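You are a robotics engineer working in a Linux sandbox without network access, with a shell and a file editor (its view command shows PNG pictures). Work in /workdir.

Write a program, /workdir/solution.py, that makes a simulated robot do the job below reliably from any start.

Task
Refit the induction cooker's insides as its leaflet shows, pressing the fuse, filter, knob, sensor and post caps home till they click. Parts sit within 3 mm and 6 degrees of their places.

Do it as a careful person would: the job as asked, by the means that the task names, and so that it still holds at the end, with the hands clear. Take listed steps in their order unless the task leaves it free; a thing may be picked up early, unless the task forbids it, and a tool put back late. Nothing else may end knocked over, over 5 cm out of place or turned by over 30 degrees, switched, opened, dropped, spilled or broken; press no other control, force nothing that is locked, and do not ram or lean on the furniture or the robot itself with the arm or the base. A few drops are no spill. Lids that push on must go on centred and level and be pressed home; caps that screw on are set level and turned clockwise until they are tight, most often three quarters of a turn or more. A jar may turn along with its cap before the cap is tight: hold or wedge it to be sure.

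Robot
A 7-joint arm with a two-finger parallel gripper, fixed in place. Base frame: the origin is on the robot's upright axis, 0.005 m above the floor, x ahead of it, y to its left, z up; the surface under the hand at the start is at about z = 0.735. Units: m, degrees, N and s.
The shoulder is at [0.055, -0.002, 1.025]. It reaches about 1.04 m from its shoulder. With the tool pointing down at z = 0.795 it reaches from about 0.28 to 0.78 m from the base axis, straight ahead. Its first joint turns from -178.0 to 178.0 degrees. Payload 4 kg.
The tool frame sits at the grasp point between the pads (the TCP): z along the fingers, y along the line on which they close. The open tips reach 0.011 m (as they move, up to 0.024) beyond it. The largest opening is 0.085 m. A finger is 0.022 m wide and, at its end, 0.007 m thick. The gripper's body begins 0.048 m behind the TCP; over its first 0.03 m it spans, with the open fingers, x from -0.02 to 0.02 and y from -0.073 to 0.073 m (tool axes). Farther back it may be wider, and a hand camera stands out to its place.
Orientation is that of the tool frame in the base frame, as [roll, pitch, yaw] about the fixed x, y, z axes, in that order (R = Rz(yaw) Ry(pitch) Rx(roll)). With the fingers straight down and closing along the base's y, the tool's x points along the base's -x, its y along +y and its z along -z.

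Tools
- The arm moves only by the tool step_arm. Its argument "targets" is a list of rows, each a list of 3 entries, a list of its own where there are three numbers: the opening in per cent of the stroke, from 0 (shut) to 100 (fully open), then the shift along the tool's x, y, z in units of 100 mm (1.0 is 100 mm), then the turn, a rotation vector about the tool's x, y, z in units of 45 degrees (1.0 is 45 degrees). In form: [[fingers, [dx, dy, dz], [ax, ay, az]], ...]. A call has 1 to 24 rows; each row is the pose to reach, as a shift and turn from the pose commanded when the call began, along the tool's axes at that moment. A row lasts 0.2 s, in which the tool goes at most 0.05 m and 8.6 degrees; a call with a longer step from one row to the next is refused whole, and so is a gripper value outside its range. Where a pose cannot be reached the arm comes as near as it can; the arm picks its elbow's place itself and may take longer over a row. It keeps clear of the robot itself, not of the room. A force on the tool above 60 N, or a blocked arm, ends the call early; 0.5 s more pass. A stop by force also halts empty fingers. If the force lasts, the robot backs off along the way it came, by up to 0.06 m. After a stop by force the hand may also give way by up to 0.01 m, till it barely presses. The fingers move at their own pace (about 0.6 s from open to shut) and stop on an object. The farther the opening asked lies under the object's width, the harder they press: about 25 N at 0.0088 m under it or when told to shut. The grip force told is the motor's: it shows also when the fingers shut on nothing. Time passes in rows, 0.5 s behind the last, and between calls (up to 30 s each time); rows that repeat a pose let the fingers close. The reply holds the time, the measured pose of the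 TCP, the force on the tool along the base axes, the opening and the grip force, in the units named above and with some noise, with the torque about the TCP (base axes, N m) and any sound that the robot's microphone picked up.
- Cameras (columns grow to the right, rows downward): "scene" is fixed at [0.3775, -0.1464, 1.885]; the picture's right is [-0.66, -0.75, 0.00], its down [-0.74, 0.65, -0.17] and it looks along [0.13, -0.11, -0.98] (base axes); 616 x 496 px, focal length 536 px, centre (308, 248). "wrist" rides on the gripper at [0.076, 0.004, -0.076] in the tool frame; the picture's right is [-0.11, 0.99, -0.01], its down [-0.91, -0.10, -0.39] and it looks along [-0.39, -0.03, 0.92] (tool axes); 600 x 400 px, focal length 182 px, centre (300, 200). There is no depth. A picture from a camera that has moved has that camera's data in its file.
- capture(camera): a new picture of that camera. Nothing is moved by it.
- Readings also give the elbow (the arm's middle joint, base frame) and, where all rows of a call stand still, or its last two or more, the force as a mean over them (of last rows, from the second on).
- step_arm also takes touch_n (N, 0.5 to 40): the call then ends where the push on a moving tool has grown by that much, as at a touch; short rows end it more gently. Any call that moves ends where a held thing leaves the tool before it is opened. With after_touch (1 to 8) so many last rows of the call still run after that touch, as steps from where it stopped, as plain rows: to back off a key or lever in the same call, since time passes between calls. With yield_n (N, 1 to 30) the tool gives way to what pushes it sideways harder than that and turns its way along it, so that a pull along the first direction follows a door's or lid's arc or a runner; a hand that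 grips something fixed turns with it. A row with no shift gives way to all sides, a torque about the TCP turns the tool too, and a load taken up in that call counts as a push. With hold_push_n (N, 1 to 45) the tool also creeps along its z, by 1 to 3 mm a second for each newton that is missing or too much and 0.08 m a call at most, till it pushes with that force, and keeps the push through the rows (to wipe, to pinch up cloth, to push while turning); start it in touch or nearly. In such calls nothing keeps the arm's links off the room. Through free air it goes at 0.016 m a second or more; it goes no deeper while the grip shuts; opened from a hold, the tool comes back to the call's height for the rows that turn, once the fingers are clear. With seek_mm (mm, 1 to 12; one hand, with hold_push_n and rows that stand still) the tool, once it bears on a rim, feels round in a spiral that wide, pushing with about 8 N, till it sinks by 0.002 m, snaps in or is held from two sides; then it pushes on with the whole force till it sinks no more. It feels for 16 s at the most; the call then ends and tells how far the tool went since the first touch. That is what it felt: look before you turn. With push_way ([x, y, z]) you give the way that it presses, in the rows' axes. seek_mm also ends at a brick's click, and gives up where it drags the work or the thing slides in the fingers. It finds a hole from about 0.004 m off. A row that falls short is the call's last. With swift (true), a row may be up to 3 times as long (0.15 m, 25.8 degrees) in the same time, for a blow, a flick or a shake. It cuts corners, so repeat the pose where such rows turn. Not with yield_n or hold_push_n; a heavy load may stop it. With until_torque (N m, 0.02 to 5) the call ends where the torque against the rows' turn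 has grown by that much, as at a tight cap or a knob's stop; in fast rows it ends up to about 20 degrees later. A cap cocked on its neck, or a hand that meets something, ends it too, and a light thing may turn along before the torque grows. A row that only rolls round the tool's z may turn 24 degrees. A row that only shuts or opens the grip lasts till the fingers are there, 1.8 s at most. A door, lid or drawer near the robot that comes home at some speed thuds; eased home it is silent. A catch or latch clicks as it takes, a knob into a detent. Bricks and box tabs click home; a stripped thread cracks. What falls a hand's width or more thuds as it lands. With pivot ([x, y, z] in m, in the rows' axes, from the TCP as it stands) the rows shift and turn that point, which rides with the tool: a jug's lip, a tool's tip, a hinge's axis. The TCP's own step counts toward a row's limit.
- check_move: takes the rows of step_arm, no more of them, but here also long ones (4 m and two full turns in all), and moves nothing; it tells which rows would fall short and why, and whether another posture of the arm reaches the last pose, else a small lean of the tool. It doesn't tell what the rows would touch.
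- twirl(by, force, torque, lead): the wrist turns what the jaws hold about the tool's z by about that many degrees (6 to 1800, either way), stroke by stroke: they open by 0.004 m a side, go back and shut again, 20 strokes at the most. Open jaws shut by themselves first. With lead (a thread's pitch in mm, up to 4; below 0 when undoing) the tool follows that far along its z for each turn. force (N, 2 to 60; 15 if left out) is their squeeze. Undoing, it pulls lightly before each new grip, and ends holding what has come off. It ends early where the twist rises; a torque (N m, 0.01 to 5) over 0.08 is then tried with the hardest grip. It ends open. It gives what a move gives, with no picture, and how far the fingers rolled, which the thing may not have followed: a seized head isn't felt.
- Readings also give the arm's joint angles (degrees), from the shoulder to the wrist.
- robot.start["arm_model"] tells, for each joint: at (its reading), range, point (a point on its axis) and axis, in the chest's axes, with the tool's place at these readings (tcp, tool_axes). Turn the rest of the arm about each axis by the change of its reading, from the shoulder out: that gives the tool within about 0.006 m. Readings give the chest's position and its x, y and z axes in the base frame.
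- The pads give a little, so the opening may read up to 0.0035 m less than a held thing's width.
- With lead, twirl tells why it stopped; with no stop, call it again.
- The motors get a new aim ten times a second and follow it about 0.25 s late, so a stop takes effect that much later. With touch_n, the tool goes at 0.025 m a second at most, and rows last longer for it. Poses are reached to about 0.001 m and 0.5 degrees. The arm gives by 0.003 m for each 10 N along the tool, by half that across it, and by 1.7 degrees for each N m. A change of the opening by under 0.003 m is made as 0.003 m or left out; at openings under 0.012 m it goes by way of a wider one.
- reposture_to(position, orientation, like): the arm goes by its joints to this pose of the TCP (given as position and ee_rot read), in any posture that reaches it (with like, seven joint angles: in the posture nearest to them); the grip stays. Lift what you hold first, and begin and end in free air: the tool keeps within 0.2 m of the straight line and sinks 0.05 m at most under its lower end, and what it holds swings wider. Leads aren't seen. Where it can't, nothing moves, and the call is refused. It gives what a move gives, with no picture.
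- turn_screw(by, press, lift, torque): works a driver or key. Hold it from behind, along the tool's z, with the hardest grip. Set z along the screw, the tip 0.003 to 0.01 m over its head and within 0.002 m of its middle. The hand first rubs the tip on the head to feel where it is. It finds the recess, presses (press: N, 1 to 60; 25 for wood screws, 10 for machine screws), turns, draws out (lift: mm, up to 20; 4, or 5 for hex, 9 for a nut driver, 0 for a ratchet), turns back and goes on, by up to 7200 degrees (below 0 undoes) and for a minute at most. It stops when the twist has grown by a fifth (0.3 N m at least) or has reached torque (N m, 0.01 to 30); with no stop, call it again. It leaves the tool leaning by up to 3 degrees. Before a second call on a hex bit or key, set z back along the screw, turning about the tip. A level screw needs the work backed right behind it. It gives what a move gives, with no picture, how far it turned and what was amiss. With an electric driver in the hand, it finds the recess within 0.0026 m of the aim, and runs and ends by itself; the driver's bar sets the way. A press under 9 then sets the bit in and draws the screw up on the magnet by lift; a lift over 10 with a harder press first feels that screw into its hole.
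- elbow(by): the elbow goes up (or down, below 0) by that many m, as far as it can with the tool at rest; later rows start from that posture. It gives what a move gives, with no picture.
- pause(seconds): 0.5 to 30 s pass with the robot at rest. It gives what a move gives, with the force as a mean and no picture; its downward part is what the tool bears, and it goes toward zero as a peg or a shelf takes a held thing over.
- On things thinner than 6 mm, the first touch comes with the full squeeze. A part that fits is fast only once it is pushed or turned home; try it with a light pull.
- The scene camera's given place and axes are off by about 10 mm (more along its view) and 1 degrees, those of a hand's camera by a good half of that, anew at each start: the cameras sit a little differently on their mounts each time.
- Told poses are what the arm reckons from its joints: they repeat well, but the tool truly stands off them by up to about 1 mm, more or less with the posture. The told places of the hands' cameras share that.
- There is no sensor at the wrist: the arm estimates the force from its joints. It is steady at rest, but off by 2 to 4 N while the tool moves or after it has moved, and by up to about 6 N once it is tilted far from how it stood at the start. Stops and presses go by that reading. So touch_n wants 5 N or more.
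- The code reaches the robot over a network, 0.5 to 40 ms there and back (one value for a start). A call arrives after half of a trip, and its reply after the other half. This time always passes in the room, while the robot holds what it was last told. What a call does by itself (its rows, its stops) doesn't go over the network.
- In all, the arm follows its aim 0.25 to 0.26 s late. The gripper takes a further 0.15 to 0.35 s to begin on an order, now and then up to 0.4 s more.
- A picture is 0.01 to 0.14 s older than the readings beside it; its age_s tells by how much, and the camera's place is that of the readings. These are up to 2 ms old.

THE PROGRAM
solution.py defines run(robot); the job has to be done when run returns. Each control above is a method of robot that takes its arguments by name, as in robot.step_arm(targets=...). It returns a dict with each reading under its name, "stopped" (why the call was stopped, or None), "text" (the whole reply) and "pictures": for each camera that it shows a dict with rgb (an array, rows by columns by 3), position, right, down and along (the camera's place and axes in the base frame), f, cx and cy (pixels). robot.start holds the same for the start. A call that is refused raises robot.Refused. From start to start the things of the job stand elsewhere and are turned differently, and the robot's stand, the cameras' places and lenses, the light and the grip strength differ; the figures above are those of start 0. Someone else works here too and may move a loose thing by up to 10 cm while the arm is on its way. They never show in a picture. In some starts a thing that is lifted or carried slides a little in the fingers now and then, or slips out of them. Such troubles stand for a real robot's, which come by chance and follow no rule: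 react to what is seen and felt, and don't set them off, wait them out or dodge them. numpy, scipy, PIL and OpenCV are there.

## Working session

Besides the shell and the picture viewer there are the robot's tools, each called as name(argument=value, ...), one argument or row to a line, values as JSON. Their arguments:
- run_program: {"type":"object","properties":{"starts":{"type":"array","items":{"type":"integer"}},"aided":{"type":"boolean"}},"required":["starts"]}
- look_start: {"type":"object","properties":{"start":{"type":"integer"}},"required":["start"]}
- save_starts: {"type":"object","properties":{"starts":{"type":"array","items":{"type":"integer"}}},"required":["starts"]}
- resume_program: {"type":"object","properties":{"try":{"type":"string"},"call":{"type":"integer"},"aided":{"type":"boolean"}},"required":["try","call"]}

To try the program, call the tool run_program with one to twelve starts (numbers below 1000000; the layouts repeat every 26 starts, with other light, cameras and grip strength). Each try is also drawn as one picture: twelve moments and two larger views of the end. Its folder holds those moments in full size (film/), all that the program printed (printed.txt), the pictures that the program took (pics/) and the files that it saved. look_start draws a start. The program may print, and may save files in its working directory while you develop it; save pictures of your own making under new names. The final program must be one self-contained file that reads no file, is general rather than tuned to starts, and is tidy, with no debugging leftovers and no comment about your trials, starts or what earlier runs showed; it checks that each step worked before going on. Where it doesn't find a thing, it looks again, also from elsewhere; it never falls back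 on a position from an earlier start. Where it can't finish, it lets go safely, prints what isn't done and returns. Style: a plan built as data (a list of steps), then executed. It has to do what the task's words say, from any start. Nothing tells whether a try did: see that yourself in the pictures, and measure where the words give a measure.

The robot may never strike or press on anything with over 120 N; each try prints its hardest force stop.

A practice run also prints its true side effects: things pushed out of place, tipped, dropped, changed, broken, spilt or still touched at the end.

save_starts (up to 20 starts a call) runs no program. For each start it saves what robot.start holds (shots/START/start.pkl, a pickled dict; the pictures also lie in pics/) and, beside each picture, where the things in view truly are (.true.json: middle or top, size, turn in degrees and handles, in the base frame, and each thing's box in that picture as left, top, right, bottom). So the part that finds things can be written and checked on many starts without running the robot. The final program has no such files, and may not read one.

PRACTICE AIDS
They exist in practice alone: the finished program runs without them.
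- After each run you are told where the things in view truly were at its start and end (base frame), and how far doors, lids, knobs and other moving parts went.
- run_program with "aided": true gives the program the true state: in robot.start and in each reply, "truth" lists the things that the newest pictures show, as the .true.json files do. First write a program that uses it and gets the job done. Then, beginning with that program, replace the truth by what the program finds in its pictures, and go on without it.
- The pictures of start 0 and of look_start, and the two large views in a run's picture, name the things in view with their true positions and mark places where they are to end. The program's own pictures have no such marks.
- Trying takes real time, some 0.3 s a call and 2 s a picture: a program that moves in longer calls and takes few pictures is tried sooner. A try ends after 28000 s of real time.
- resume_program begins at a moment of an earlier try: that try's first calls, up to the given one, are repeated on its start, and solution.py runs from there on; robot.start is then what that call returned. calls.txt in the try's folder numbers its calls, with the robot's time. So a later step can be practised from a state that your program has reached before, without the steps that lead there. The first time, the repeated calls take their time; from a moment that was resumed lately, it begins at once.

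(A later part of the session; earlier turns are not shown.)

View /workdir/runs/070_start52112/film.png

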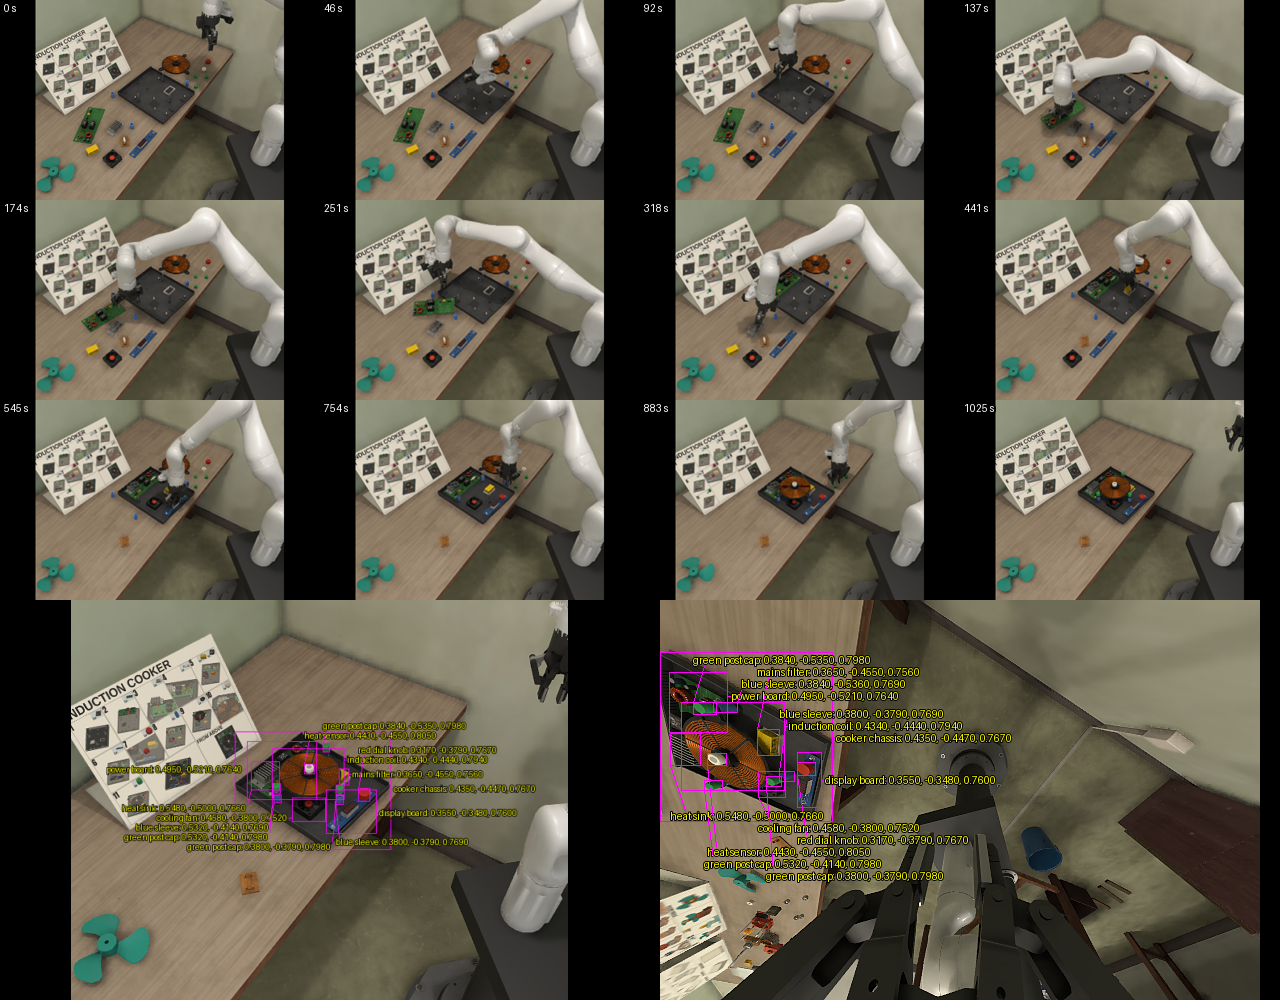

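run_program(
  starts=[78022,78049,78076,78078,78108,78136,78163,78193,78220,78250,78278,78311],
)

```text
start 78022: the program ran to its end; ended at 910 s after 628 calls; force stops 0; side effects: none; picture: runs/071_start78022/film.png
truly, at the start (base frame, m): cooker chassis middle [0.337, -0.48, 0.781], turned -130.0 degrees; power board middle [0.625, -0.38, 0.764], turned 44.0 degrees; heat sink middle [0.488, -0.317, 0.763], turned -130.0 degrees; cooling fan middle [0.554, -0.23, 0.759], turned -39.0 degrees; display board middle [0.422, -0.176, 0.76], turned -148.0 degrees; induction coil middle [0.174, -0.812, 0.759], turned 73.0 degrees; blue sleeve middle [0.099, -0.598, 0.764], turned -38.0 degrees; blue sleeve middle [-0.004, -0.654, 0.764], turned 29.0 degrees; blue sleeve middle [0.187, -0.6, 0.764], turned 171.0 degrees; ceramic fuse middle [0.574, -0.124, 0.763], turned -131.0 degrees; mains filter middle [-0.066, -0.658, 0.762], turned -156.0 degrees; red dial knob middle [0.46, -0.211, 0.758], turned -152.0 degrees; heat sensor middle [0.115, -0.556, 0.759], turned 67.0 degrees; green post cap middle [0.268, -0.697, 0.758], turned 45.0 degrees; green post cap middle [-0.006, -0.758, 0.758], turned 102.0 degrees; green post cap middle [0.542, -0.598, 0.758], turned 36.0 degrees
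truly, at the end (base frame, m): cooker chassis middle [0.337, -0.48, 0.781], turned -130.0 degrees; power board middle [0.406, -0.538, 0.778], turned -130.0 degrees; heat sink middle [0.452, -0.509, 0.78], turned 49.0 degrees; cooling fan middle [0.346, -0.414, 0.767], turned -41.0 degrees; display board middle [0.245, -0.402, 0.774], turned -130.0 degrees; induction coil middle [0.334, -0.478, 0.806], turned -130.0 degrees; blue sleeve middle [0.305, -0.571, 0.783], turned -19.0 degrees; blue sleeve middle [0.273, -0.426, 0.783], turned 52.0 degrees; ceramic fuse middle [0.355, -0.573, 0.776], turned 50.0 degrees; mains filter middle [0.273, -0.5, 0.771], turned -130.0 degrees; red dial knob middle [0.215, -0.438, 0.781], turned 105.0 degrees; heat sensor middle [0.344, -0.487, 0.817], turned 102.0 degrees; green post cap middle [0.421, -0.433, 0.81], turned -13.0 degrees; green post cap middle [0.304, -0.571, 0.812], turned -139.0 degrees; green post cap middle [0.273, -0.426, 0.81], turned 38.0 degrees
All parts are fitted.

start 78049: the program ran to its end; ended at 1014 s after 669 calls; force stops 0; side effects: none; picture: runs/071_start78049/film.png
truly, at the start (base frame, m): cooker chassis middle [0.525, -0.475, 0.78], turned -139.0 degrees; power board middle [0.81, -0.369, 0.763], turned -138.0 degrees; heat sink middle [0.657, -0.316, 0.762], turned -124.0 degrees; cooling fan middle [0.714, -0.081, 0.758], turned 136.0 degrees; display board middle [0.62, -0.167, 0.758], turned -133.0 degrees; induction coil middle [0.362, -0.697, 0.758], turned 24.0 degrees; blue sleeve middle [0.167, -0.66, 0.763], turned 122.0 degrees; blue sleeve middle [0.333, -0.41, 0.763], turned 124.0 degrees; blue sleeve middle [0.256, -0.631, 0.763], turned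 -156.0 degrees; ceramic fuse middle [0.692, -0.199, 0.762], turned 128.0 degrees; mains filter middle [0.767, -0.193, 0.761], turned -95.0 degrees; red dial knob middle [0.502, -0.197, 0.756], turned -13.0 degrees; heat sensor middle [0.242, -0.492, 0.758], turned 131.0 degrees; green post cap middle [0.298, -0.457, 0.756], turned 142.0 degrees; green post cap middle [0.174, -0.611, 0.756], turned -36.0 degrees; green post cap middle [0.261, -0.547, 0.756], turned -113.0 degrees
truly, at the end (base frame, m): cooker chassis middle [0.525, -0.476, 0.78], turned -139.0 degrees; power board middle [0.587, -0.548, 0.778], turned -139.0 degrees; heat sink middle [0.639, -0.525, 0.779], turned -138.0 degrees; cooling fan middle [0.545, -0.409, 0.766], turned 41.0 degrees; display board middle [0.442, -0.38, 0.773], turned -139.0 degrees; induction coil middle [0.522, -0.472, 0.807], turned -139.0 degrees; blue sleeve middle [0.467, -0.41, 0.783], turned 161.0 degrees; ceramic fuse middle [0.528, -0.576, 0.777], turned 41.0 degrees; mains filter middle [0.455, -0.486, 0.77], turned -139.0 degrees; red dial knob middle [0.405, -0.412, 0.781], turned -128.0 degrees; heat sensor middle [0.532, -0.483, 0.818], turned 157.0 degrees; green post cap middle [0.62, -0.44, 0.812], turned 161.0 degrees; green post cap middle [0.467, -0.41, 0.812], turned -8.0 degrees; green post cap middle [0.476, -0.565, 0.812], turned -139.0 degrees
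Mishap: the sleeve does not lie as it was seen.
All parts are fitted.

start 78076: the program ran to its end; ended at 1129 s after 735 calls; force stops 0; side effects: none; picture: runs/071_start78076/film.png
truly, at the start (base frame, m): cooker chassis middle [0.428, -0.52, 0.777], turned -151.0 degrees; power board middle [0.712, -0.378, 0.761], turned 5.0 degrees; heat sink middle [0.581, -0.317, 0.76], turned -150.0 degrees; cooling fan middle [0.612, -0.237, 0.756], turned 167.0 degrees; display board middle [0.501, -0.222, 0.757], turned -144.0 degrees; induction coil middle [0.209, -0.739, 0.756], turned -178.0 degrees; blue sleeve middle [0.227, -0.434, 0.761], turned -92.0 degrees; blue sleeve middle [0.249, -0.552, 0.761], turned 133.0 degrees; blue sleeve middle [0.062, -0.658, 0.761], turned -71.0 degrees; ceramic fuse middle [0.696, -0.208, 0.76], turned -117.0 degrees; mains filter middle [0.37, -0.32, 0.759], turned -92.0 degrees; red dial knob middle [0.62, -0.108, 0.754], turned 45.0 degrees; heat sensor middle [0.022, -0.66, 0.756], turned -157.0 degrees; green post cap middle [0.162, -0.586, 0.754], turned 50.0 degrees; green post cap middle [0.546, -0.262, 0.754], turned 168.0 degrees; green post cap middle [0.057, -0.603, 0.754], turned -100.0 degrees
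truly, at the end (base frame, m): cooker chassis middle [0.468, -0.495, 0.777], turned -145.0 degrees; power board middle [0.52, -0.568, 0.775], turned -145.0 degrees; heat sink middle [0.571, -0.552, 0.776], turned -145.0 degrees; cooling fan middle [0.493, -0.435, 0.764], turned -145.0 degrees; display board middle [0.401, -0.399, 0.771], turned -145.0 degrees; induction coil middle [0.467, -0.492, 0.803], turned -145.0 degrees; blue sleeve middle [0.421, -0.428, 0.779], turned 153.0 degrees; blue sleeve middle [0.415, -0.574, 0.779], turned 36.0 degrees; ceramic fuse middle [0.463, -0.588, 0.773], turned 35.0 degrees; mains filter middle [0.402, -0.498, 0.767], turned -145.0 degrees; red dial knob middle [0.363, -0.425, 0.778], turned 96.0 degrees; heat sensor middle [0.474, -0.502, 0.813], turned -114.0 degrees; green post cap middle [0.415, -0.573, 0.807], turned 19.0 degrees; green post cap middle [0.561, -0.471, 0.807], turned -139.0 degrees; green post cap middle [0.421, -0.428, 0.807], turned -65.0 degrees
Mishap: the arm fell short (stopped in row 5: the held thing left the tool; the commanded pose is now the measured one).
All parts are fitted.

start 78078: the program ran to its end; ended at 922 s after 643 calls; force stops 0; side effects: none; picture: runs/071_start78078/film.png
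truly, at the start (base frame, m): cooker chassis middle [0.476, -0.34, 0.768], turned -131.0 degrees; power board middle [0.776, -0.272, 0.75], turned -131.0 degrees; heat sink middle [0.624, -0.158, 0.749], turned 41.0 degrees; cooling fan middle [0.71, -0.165, 0.745], turned 71.0 degrees; display board middle [0.559, -0.072, 0.746], turned -129.0 degrees; induction coil middle [0.387, -0.653, 0.745], turned 39.0 degrees; blue sleeve middle [0.304, -0.433, 0.75], turned 13.0 degrees; blue sleeve middle [0.264, -0.387, 0.75], turned -106.0 degrees; blue sleeve middle [0.251, -0.553, 0.75], turned 167.0 degrees; ceramic fuse middle [0.786, -0.06, 0.749], turned -100.0 degrees; mains filter middle [0.682, -0.093, 0.748], turned 33.0 degrees; red dial knob middle [0.191, -0.557, 0.743], turned -71.0 degrees; heat sensor middle [0.729, 0.078, 0.745], turned 133.0 degrees; green post cap middle [0.314, -0.793, 0.743], turned -67.0 degrees; green post cap middle [0.242, -0.612, 0.743], turned 168.0 degrees; green post cap middle [0.273, -0.511, 0.743], turned 155.0 degrees
truly, at the end (base frame, m): cooker chassis middle [0.476, -0.34, 0.768], turned -131.0 degrees; power board middle [0.547, -0.401, 0.765], turned -131.0 degrees; heat sink middle [0.595, -0.372, 0.767], turned 49.0 degrees; cooling fan middle [0.486, -0.27, 0.754], turned 49.0 degrees; display board middle [0.381, -0.258, 0.761], turned -131.0 degrees; induction coil middle [0.474, -0.337, 0.794], turned -131.0 degrees; blue sleeve middle [0.441, -0.434, 0.77], turned 12.0 degrees; blue sleeve middle [0.41, -0.282, 0.77], turned -159.0 degrees; ceramic fuse middle [0.493, -0.437, 0.763], turned 49.0 degrees; mains filter middle [0.409, -0.36, 0.757], turned -131.0 degrees; red dial knob middle [0.349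, -0.294, 0.768], turned -121.0 degrees; heat sensor middle [0.485, -0.347, 0.805], turned 92.0 degrees; green post cap middle [0.411, -0.283, 0.799], turned -99.0 degrees; green post cap middle [0.441, -0.435, 0.799], turned 151.0 degrees; green post cap middle [0.565, -0.292, 0.799], turned -120.0 degrees
Mishap: the filter does not lie as it was seen.
All parts are fitted.

start 78108: the program ran to its end; ended at 2804 s after 1545 calls; force stops 0; side effects: none; picture: runs/071_start78108/film.png
truly, at the start (base frame, m): cooker chassis middle [0.512, -0.401, 0.764], turned -123.0 degrees; power board middle [0.791, -0.264, 0.747], turned -142.0 degrees; heat sink middle [0.682, 0.049, 0.746], turned -114.0 degrees; cooling fan middle [0.624, -0.223, 0.742], turned 177.0 degrees; display board middle [0.55, -0.07, 0.742], turned -143.0 degrees; induction coil middle [0.309, -0.669, 0.742], turned -112.0 degrees; blue sleeve middle [0.3, -0.516, 0.747], turned 164.0 degrees; blue sleeve middle [0.294, -0.34, 0.747], turned -42.0 degrees; blue sleeve middle [0.359, -0.56, 0.747], turned -9.0 degrees; ceramic fuse middle [0.55, -0.19, 0.746], turned 45.0 degrees; mains filter middle [0.099, -0.563, 0.745], turned -123.0 degrees; red dial knob middle [0.206, -0.449, 0.74], turned -21.0 degrees; heat sensor middle [0.686, -0.08, 0.742], turned 34.0 degrees; green post cap middle [0.384, -0.233, 0.74], turned 140.0 degrees; green post cap middle [0.203, -0.533, 0.74], turned 60.0 degrees; green post cap middle [0.161, -0.557, 0.74], turned 164.0 degrees
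truly, at the end (base frame, m): cooker chassis middle [0.507, -0.397, 0.764], turned -125.0 degrees; power board middle [0.583, -0.449, 0.762], turned -124.0 degrees; heat sink middle [0.626, -0.416, 0.763], turned -124.0 degrees; cooling fan middle [0.509, -0.33, 0.75], turned -124.0 degrees; display board middle [0.405, -0.328, 0.757], turned -124.0 degrees; induction coil middle [0.503, -0.395, 0.79], turned -125.0 degrees; blue sleeve middle [0.483, -0.494, 0.766], turned -177.0 degrees; blue sleeve middle [0.437, -0.349, 0.766], turned 4.0 degrees; ceramic fuse middle [0.534, -0.49, 0.76], turned -124.0 degrees; mains filter middle [0.443, -0.424, 0.754], turned 55.0 degrees; red dial knob middle [0.378, -0.367, 0.765], turned -77.0 degrees; heat sensor middle [0.514, -0.403, 0.801], turned 9.0 degrees; green post cap middle [0.588, -0.341, 0.794], turned -165.0 degrees; green post cap middle [0.483, -0.493, 0.794], turned 40.0 degrees; green post cap middle [0.436, -0.349, 0.794], turned 129.0 degrees
Mishap: the power board does not lie as it was seen.
Mishap: the power board is not where it was seen.
Mishap: the power board is not where it was seen.
Mishap: something is in the way.
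Mishap: the power board does not lie as it was seen.
Mishap: the power board does not lie as it was seen.
Mishap: the cooker has moved.
Mishap: the fuse is not where it was seen.
Mishap: the hand cannot get at the fuse.
Mishap: the filter does not go into its seat.
Mishap: the fan does not lie as it was seen.
Mishap: the fan is not where it was seen.
Mishap: the fan is not where it was seen.
Mishap: the fan is not where it was seen.
Mishap: the fan is not where it was seen.
Mishap: the fan is not where it was seen.
Mishap: the cooker has moved.
Mishap: the sleeve does not go into its seat.
Mishap: the post cap does not lie as it was seen.
All parts are fitted.

start 78136: the program ran to its end; ended at 866 s after 607 calls; force stops 0; side effects: none; picture: runs/071_start78136/film.png
truly, at the start (base frame, m): cooker chassis middle [0.419, -0.402, 0.762], turned -143.0 degrees; power board middle [0.797, -0.276, 0.746], turned -155.0 degrees; heat sink middle [0.571, -0.241, 0.744], turned 24.0 degrees; cooling fan middle [0.507, -0.184, 0.741], turned -110.0 degrees; display board middle [0.467, -0.074, 0.741], turned -135.0 degrees; induction coil middle [0.31, -0.652, 0.741], turned -149.0 degrees; blue sleeve middle [0.15, -0.454, 0.746], turned -128.0 degrees; blue sleeve middle [0.149, -0.729, 0.746], turned -68.0 degrees; blue sleeve middle [0.078, -0.508, 0.746], turned -105.0 degrees; ceramic fuse middle [0.708, -0.199, 0.745], turned 149.0 degrees; mains filter middle [0.646, -0.124, 0.744], turned -146.0 degrees; red dial knob middle [0.305, -0.247, 0.739], turned 14.0 degrees; heat sensor middle [0.624, -0.327, 0.741], turned 50.0 degrees; green post cap middle [0.139, -0.509, 0.739], turned -118.0 degrees; green post cap middle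 [0.359, -0.17, 0.739], turned -13.0 degrees; green post cap middle [0.07, -0.475, 0.739], turned 146.0 degrees
truly, at the end (base frame, m): cooker chassis middle [0.419, -0.403, 0.762], turned -143.0 degrees; power board middle [0.474, -0.476, 0.76], turned -143.0 degrees; heat sink middle [0.526, -0.459, 0.762], turned 37.0 degrees; cooling fan middle [0.443, -0.34, 0.749], turned -144.0 degrees; display board middle [0.347, -0.305, 0.756], turned -144.0 degrees; induction coil middle [0.417, -0.4, 0.788], turned -143.0 degrees; blue sleeve middle [0.369, -0.336, 0.765], turned -17.0 degrees; blue sleeve middle [0.367, -0.484, 0.765], turned -99.0 degrees; ceramic fuse middle [0.417, -0.498, 0.758], turned 37.0 degrees; mains filter middle [0.352, -0.408, 0.752], turned 37.0 degrees; red dial knob middle [0.309, -0.333, 0.763], turned -55.0 degrees; heat sensor middle [0.425, -0.41, 0.799], turned 26.0 degrees; green post cap middle [0.367, -0.485, 0.792], turned -148.0 degrees; green post cap middle [0.513, -0.375, 0.792], turned 57.0 degrees; green post cap middle [0.369, -0.335, 0.792], turned -171.0 degrees
All parts are fitted.

start 78163: the program ran to its end; ended at 879 s after 621 calls; force stops 0; side effects: none; picture: runs/071_start78163/film.png
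truly, at the start (base frame, m): cooker chassis middle [0.351, -0.427, 0.774], turned -144.0 degrees; power board middle [0.672, -0.292, 0.758], turned -128.0 degrees; heat sink middle [0.54, -0.159, 0.757], turned -118.0 degrees; cooling fan middle [0.564, -0.011, 0.753], turned 172.0 degrees; display board middle [0.424, -0.142, 0.754], turned -121.0 degrees; induction coil middle [0.281, -0.807, 0.753], turned -131.0 degrees; blue sleeve middle [0.194, -0.549, 0.758], turned -45.0 degrees; blue sleeve middle [0.541, -0.559, 0.758], turned 13.0 degrees; blue sleeve middle [0.147, -0.51, 0.758], turned -124.0 degrees; ceramic fuse middle [0.457, -0.251, 0.757], turned 66.0 degrees; mains filter middle [0.643, -0.15, 0.756], turned 9.0 degrees; red dial knob middle [0.341, -0.2, 0.752], turned -154.0 degrees; heat sensor middle [0.396, -0.649, 0.753], turned -103.0 degrees; green post cap middle [0.147, -0.587, 0.752], turned -135.0 degrees; green post cap middle [0.093, -0.645, 0.752], turned -75.0 degrees; green post cap middle [0.243, -0.556, 0.752], turned 134.0 degrees
truly, at the end (base frame, m): cooker chassis middle [0.351, -0.427, 0.774], turned -144.0 degrees; power board middle [0.402, -0.497, 0.772], turned -144.0 degrees; heat sink middle [0.452, -0.48, 0.773], turned -143.0 degrees; cooling fan middle [0.374, -0.367, 0.761], turned 126.0 degrees; display board middle [0.282, -0.333, 0.768], turned -144.0 degrees; induction coil middle [0.349, -0.424, 0.799], turned -143.0 degrees; blue sleeve middle [0.3, -0.506, 0.776], turned -32.0 degrees; blue sleeve middle [0.302, -0.363, 0.776], turned 20.0 degrees; ceramic fuse middle [0.346, -0.518, 0.77], turned 36.0 degrees; mains filter middle [0.286, -0.432, 0.764], turned 36.0 degrees; red dial knob middle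 [0.246, -0.36, 0.775], turned -58.0 degrees; heat sensor middle [0.356, -0.435, 0.809], turned -65.0 degrees; green post cap middle [0.3, -0.505, 0.803], turned -161.0 degrees; green post cap middle [0.303, -0.363, 0.803], turned -41.0 degrees; green post cap middle [0.44, -0.402, 0.803], turned -136.0 degrees
Mishap: the arm was stopped on its way (stopped in row 13: the held thing left the tool; the commanded pose is now the measured one).
All parts are fitted.

start 78193: the program ran to its end; ended at 846 s after 594 calls; force stops 0; side effects: none; picture: runs/071_start78193/film.png
truly, at the start (base frame, m): cooker chassis middle [0.404, -0.424, 0.759], turned -128.0 degrees; power board middle [0.84, -0.427, 0.744], turned 116.0 degrees; heat sink middle [0.602, -0.212, 0.743], turned -119.0 degrees; cooling fan middle [0.656, -0.075, 0.74], turned 5.0 degrees; display board middle [0.449, -0.16, 0.74], turned -141.0 degrees; induction coil middle [0.291, -0.643, 0.74], turned -145.0 degrees; blue sleeve middle [0.237, -0.344, 0.744], turned -100.0 degrees; blue sleeve middle [0.362, -0.219, 0.744], turned 146.0 degrees; blue sleeve middle [0.021, -0.722, 0.744], turned 44.0 degrees; ceramic fuse middle [0.665, -0.294, 0.743], turned 106.0 degrees; mains filter middle [0.591, -0.346, 0.742], turned -140.0 degrees; red dial knob middle [0.667, -0.411, 0.738], turned 0.0 degrees; heat sensor middle [0.088, -0.625, 0.74], turned 2.0 degrees; green post cap middle [0.029, -0.559, 0.738], turned 33.0 degrees; green post cap middle [0.152, -0.407, 0.738], turned -169.0 degrees; green post cap middle [0.11, -0.518, 0.738], turned 45.0 degrees
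truly, at the end (base frame, m): cooker chassis middle [0.404, -0.424, 0.759], turned -128.0 degrees; power board middle [0.469, -0.475, 0.757], turned -128.0 degrees; heat sink middle [0.51, -0.446, 0.759], turned 52.0 degrees; cooling fan middle [0.41, -0.363, 0.747], turned -38.0 degrees; display board middle [0.317, -0.356, 0.753], turned -128.0 degrees; induction coil middle [0.402, -0.422, 0.783], turned -128.0 degrees; blue sleeve middle [0.378, -0.509, 0.761], turned -99.0 degrees; blue sleeve middle [0.343, -0.377, 0.761], turned 83.0 degrees; ceramic fuse middle [0.424, -0.509, 0.755], turned 52.0 degrees; mains filter middle [0.346, -0.445, 0.75], turned 52.0 degrees; red dial knob middle [0.29, -0.39, 0.76], turned -49.0 degrees; heat sensor middle [0.411, -0.43, 0.793], turned 36.0 degrees; green post cap middle [0.344, -0.378, 0.788], turned 70.0 degrees; green post cap middle [0.48, -0.377, 0.787], turned -60.0 degrees; green post cap middle [0.378, -0.509, 0.787], turned 16.0 degrees
All parts are fitted.

start 78220: the program ran to its end; ended at 871 s after 611 calls; force stops 0; side effects: none; picture: runs/071_start78220/film.png
truly, at the start (base frame, m): cooker chassis middle [0.441, -0.421, 0.763], turned -124.0 degrees; power board middle [0.762, -0.303, 0.746], turned -146.0 degrees; heat sink middle [0.659, -0.25, 0.744], turned 46.0 degrees; cooling fan middle [0.711, -0.098, 0.741], turned 127.0 degrees; display board middle [0.453, -0.128, 0.741], turned -141.0 degrees; induction coil middle [0.26, -0.778, 0.741], turned -166.0 degrees; blue sleeve middle [0.514, -0.626, 0.746], turned -26.0 degrees; blue sleeve middle [0.228, -0.542, 0.746], turned -71.0 degrees; blue sleeve middle [0.209, -0.574, 0.746], turned -106.0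 degrees; ceramic fuse middle [0.562, -0.227, 0.745], turned -143.0 degrees; mains filter middle [0.126, -0.685, 0.744], turned 138.0 degrees; red dial knob middle [0.491, -0.259, 0.739], turned 31.0 degrees; heat sensor middle [0.067, -0.651, 0.741], turned -99.0 degrees; green post cap middle [0.128, -0.606, 0.739], turned -130.0 degrees; green post cap middle [0.245, -0.36, 0.739], turned -127.0 degrees; green post cap middle [0.549, -0.126, 0.739], turned 47.0 degrees
truly, at the end (base frame, m): cooker chassis middle [0.441, -0.421, 0.763], turned -125.0 degrees; power board middle [0.519, -0.474, 0.761], turned -124.0 degrees; heat sink middle [0.563, -0.439, 0.762], turned -125.0 degrees; cooling fan middle [0.444, -0.352, 0.749], turned 145.0 degrees; display board middle [0.337, -0.35, 0.756], turned -125.0 degrees; induction coil middle [0.438, -0.419, 0.79], turned -125.0 degrees; blue sleeve middle [0.417, -0.518, 0.765], turned -21.0 degrees; blue sleeve middle [0.369, -0.371, 0.765], turned -43.0 degrees; ceramic fuse middle [0.47, -0.515, 0.758], turned 56.0 degrees; mains filter middle [0.377, -0.448, 0.753], turned 55.0 degrees; red dial knob middle [0.31, -0.39, 0.764], turned -124.0 degrees; heat sensor middle [0.449, -0.427, 0.801], turned -60.0 degrees; green post cap middle [0.417, -0.519, 0.794], turned -140.0 degrees; green post cap middle [0.524, -0.363, 0.794], turned -51.0 degrees; green post cap middle [0.37, -0.372, 0.794], turned 14.0 degrees
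Mishap: the sleeve does not lie as it was seen.
All parts are fitted.

start 78250: the program ran to its end; ended at 809 s after 592 calls; force stops 0; side effects: none; picture: runs/071_start78250/film.png
truly, at the start (base frame, m): cooker chassis middle [0.376, -0.448, 0.774], turned -127.0 degrees; power board middle [0.588, -0.299, 0.758], turned -28.0 degrees; heat sink middle [0.617, -0.204, 0.757], turned -176.0 degrees; cooling fan middle [0.578, -0.04, 0.753], turned -34.0 degrees; display board middle [0.436, -0.219, 0.754], turned -143.0 degrees; induction coil middle [0.262, -0.664, 0.753], turned -142.0 degrees; blue sleeve middle [0.127, -0.489, 0.758], turned 41.0 degrees; blue sleeve middle [0.174, -0.584, 0.758], turned 92.0 degrees; blue sleeve middle [0.248, -0.314, 0.758], turned -4.0 degrees; ceramic fuse middle [0.639, -0.129, 0.757], turned 162.0 degrees; mains filter middle [0.075, -0.575, 0.756], turned -173.0 degrees; red dial knob middle [0.15, -0.543, 0.752], turned -128.0 degrees; heat sensor middle [0.206, -0.535, 0.753], turned -115.0 degrees; green post cap middle [0.161, -0.751, 0.752], turned 42.0 degrees; green post cap middle [0.681, -0.194, 0.752], turned -46.0 degrees; green post cap middle [0.318, -0.235, 0.752], turned 112.0 degrees
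truly, at the end (base frame, m): cooker chassis middle [0.376, -0.448, 0.774], turned -127.0 degrees; power board middle [0.446, -0.5, 0.772], turned -127.0 degrees; heat sink middle [0.488, -0.47, 0.773], turned 53.0 degrees; cooling fan middle [0.38, -0.384, 0.761], turned -37.0 degrees; display board middle [0.285, -0.379, 0.768], turned -127.0 degrees; induction coil middle [0.374, -0.446, 0.799], turned -127.0 degrees; blue sleeve middle [0.312, -0.4, 0.776], turned 63.0 degrees; blue sleeve middle [0.351, -0.536, 0.776], turned 104.0 degrees; ceramic fuse middle [0.399, -0.536, 0.77], turned 53.0 degrees; mains filter middle [0.317, -0.471, 0.764], turned -127.0 degrees; red dial knob middle [0.259, -0.415, 0.775], turned -180.0 degrees; heat sensor middle [0.384, -0.454, 0.808], turned -89.0 degrees; green post cap middle [0.313, -0.4, 0.802], turned 94.0 degrees; green post cap middle [0.351, -0.536, 0.802], turned -147.0 degrees; green post cap middle [0.454, -0.398, 0.802], turned -115.0 degrees
All parts are fitted.

start 78278: the program ran to its end; ended at 1220 s after 782 calls; force stops 0; side effects: none; picture: runs/071_start78278/film.png
truly, at the start (base frame, m): cooker chassis middle [0.556, -0.166, 0.766], turned -103.0 degrees; power board middle [0.711, 0.164, 0.749], turned -82.0 degrees; heat sink middle [0.591, 0.036, 0.747], turned -93.0 degrees; cooling fan middle [0.582, 0.254, 0.744], turned 80.0 degrees; display board middle [0.406, 0.116, 0.744], turned -96.0 degrees; induction coil middle [0.57, -0.43, 0.744], turned -95.0 degrees; blue sleeve middle [0.382, -0.441, 0.749], turned 170.0 degrees; blue sleeve middle [0.437, -0.398, 0.749], turned 1.0 degrees; blue sleeve middle [0.383, -0.072, 0.749], turned 56.0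 degrees; ceramic fuse middle [0.492, 0.036, 0.748], turned 71.0 degrees; mains filter middle [0.496, 0.174, 0.747], turned -38.0 degrees; red dial knob middle [0.58, 0.18, 0.742], turned -34.0 degrees; heat sensor middle [0.364, -0.216, 0.744], turned -55.0 degrees; green post cap middle [0.405, -0.598, 0.742], turned -155.0 degrees; green post cap middle [0.394, -0.376, 0.742], turned -37.0 degrees; green post cap middle [0.355, -0.482, 0.742], turned -72.0 degrees
truly, at the end (base frame, m): cooker chassis middle [0.555, -0.166, 0.766], turned -103.0 degrees; power board middle [0.645, -0.186, 0.764], turned -103.0 degrees; heat sink middle [0.673, -0.139, 0.765], turned -103.0 degrees; cooling fan middle [0.532, -0.102, 0.752], turned 77.0 degrees; display board middle [0.435, -0.139, 0.759], turned -103.0 degrees; induction coil middle [0.551, -0.165, 0.792], turned -103.0 degrees; blue sleeve middle [0.568, -0.265, 0.768], turned -171.0 degrees; blue sleeve middle [0.471, -0.147, 0.768], turned 17.0 degrees; ceramic fuse middle [0.615, -0.242, 0.761], turned -103.0 degrees; mains filter middle [0.506, -0.214, 0.755], turned -103.0 degrees; red dial knob middle [0.424, -0.185, 0.767], turned -152.0 degrees; heat sensor middle [0.565, -0.169, 0.803], turned -38.0 degrees; green post cap middle [0.472, -0.147, 0.796], turned -131.0 degrees; green post cap middle [0.568, -0.264, 0.796], turned -59.0 degrees; green post cap middle [0.61, -0.084, 0.796], turned 5.0 degrees
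Mishap: the arm fell short (stopped in row 5: the held thing left the tool; the commanded pose is now the measured one).
Mishap: the arm was stopped on its way (stopped in row 10: the held thing left the tool; the commanded pose is now the measured one).
Mishap: the arm was stopped on its way (stopped in row 10: the held thing left the tool; the commanded pose is now the measured one).
All parts are fitted.

start 78311: the program ran to its end; ended at 797 s after 564 calls; force stops 0; side effects: none; picture: runs/071_start78311/film.png
truly, at the start (base frame, m): cooker chassis middle [0.501, -0.116, 0.77], turned 94.0 degrees; power board middle [0.715, 0.233, 0.755], turned 69.0 degrees; heat sink middle [0.673, 0.077, 0.753], turned -145.0 degrees; cooling fan middle [0.471, 0.057, 0.75], turned -109.0 degrees; display board middle [0.389, 0.137, 0.751], turned -94.0 degrees; induction coil middle [0.601, -0.448, 0.75], turned 75.0 degrees; blue sleeve middle [0.403, -0.619, 0.755], turned -113.0 degrees; blue sleeve middle [0.712, -0.017, 0.755], turned 31.0 degrees; blue sleeve middle [0.489, -0.336, 0.755], turned -30.0 degrees; ceramic fuse middle [0.392, -0.506, 0.754], turned 99.0 degrees; mains filter middle [0.457, 0.237, 0.753], turned -103.0 degrees; red dial knob middle [0.482, -0.492, 0.749], turned -36.0 degrees; heat sensor middle [0.529, -0.62, 0.75], turned 132.0 degrees; green post cap middle [0.609, 0.18, 0.749], turned -56.0 degrees; green post cap middle [0.4, -0.393, 0.749], turned -14.0 degrees; green post cap middle [0.443, -0.342, 0.749], turned 27.0 degrees
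truly, at the end (base frame, m): cooker chassis middle [0.501, -0.116, 0.77], turned 94.0 degrees; power board middle [0.419, -0.122, 0.768], turned 94.0 degrees; heat sink middle [0.407, -0.169, 0.769], turned 94.0 degrees; cooling fan middle [0.537, -0.165, 0.758], turned -86.0 degrees; display board middle [0.61, -0.108, 0.764], turned 94.0 degrees; induction coil middle [0.504, -0.117, 0.793], turned 94.0 degrees; blue sleeve middle [0.476, -0.2, 0.772], turned 160.0 degrees; blue sleeve middle [0.465, -0.036, 0.772], turned 4.0 degrees; ceramic fuse middle [0.43, -0.067, 0.766], turned -86.0 degrees; mains filter middle [0.53, -0.063, 0.761], turned 94.0 degrees; red dial knob middle [0.607, -0.067, 0.77], turned -77.0 degrees; heat sensor middle [0.492, -0.117, 0.802], turned -161.0 degrees; green post cap middle [0.577, -0.111, 0.797], turned -85.0 degrees; green post cap middle [0.476, -0.2, 0.797], turned -58.0 degrees; green post cap middle [0.465, -0.037, 0.797], turned 1.0 degrees
All parts are fitted.
```

```bash
cd /workdir && ls runs | tail -30 && ls runs/071_*78022* && cat runs/071_*78022*/printed.txt && wc -l src/*.py solution.py
```

```text
069_start40056
069_start40057
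069_start40058
069_start40072
069_start40092
069_start40099
070_start52001
070_start52028
070_start52055
070_start52083
070_start52112
070_start52139
070_start52166
070_start52195
070_start52222
070_start52249
070_start52279
070_start52306
071_start78022
071_start78049
071_start78076
071_start78078
071_start78108
071_start78136
071_start78163
071_start78193
071_start78220
071_start78250
071_start78278
071_start78311
calls.txt
film
film.png
pics
printed.txt
solution.py
All parts are fitted.
   170 src/a_geom.py
   208 src/b_models.py
   236 src/c_view.py
   361 src/d_find.py
   165 src/e_arm.py
   784 src/f_job.py
  1902 solution.py
  3826 total
```

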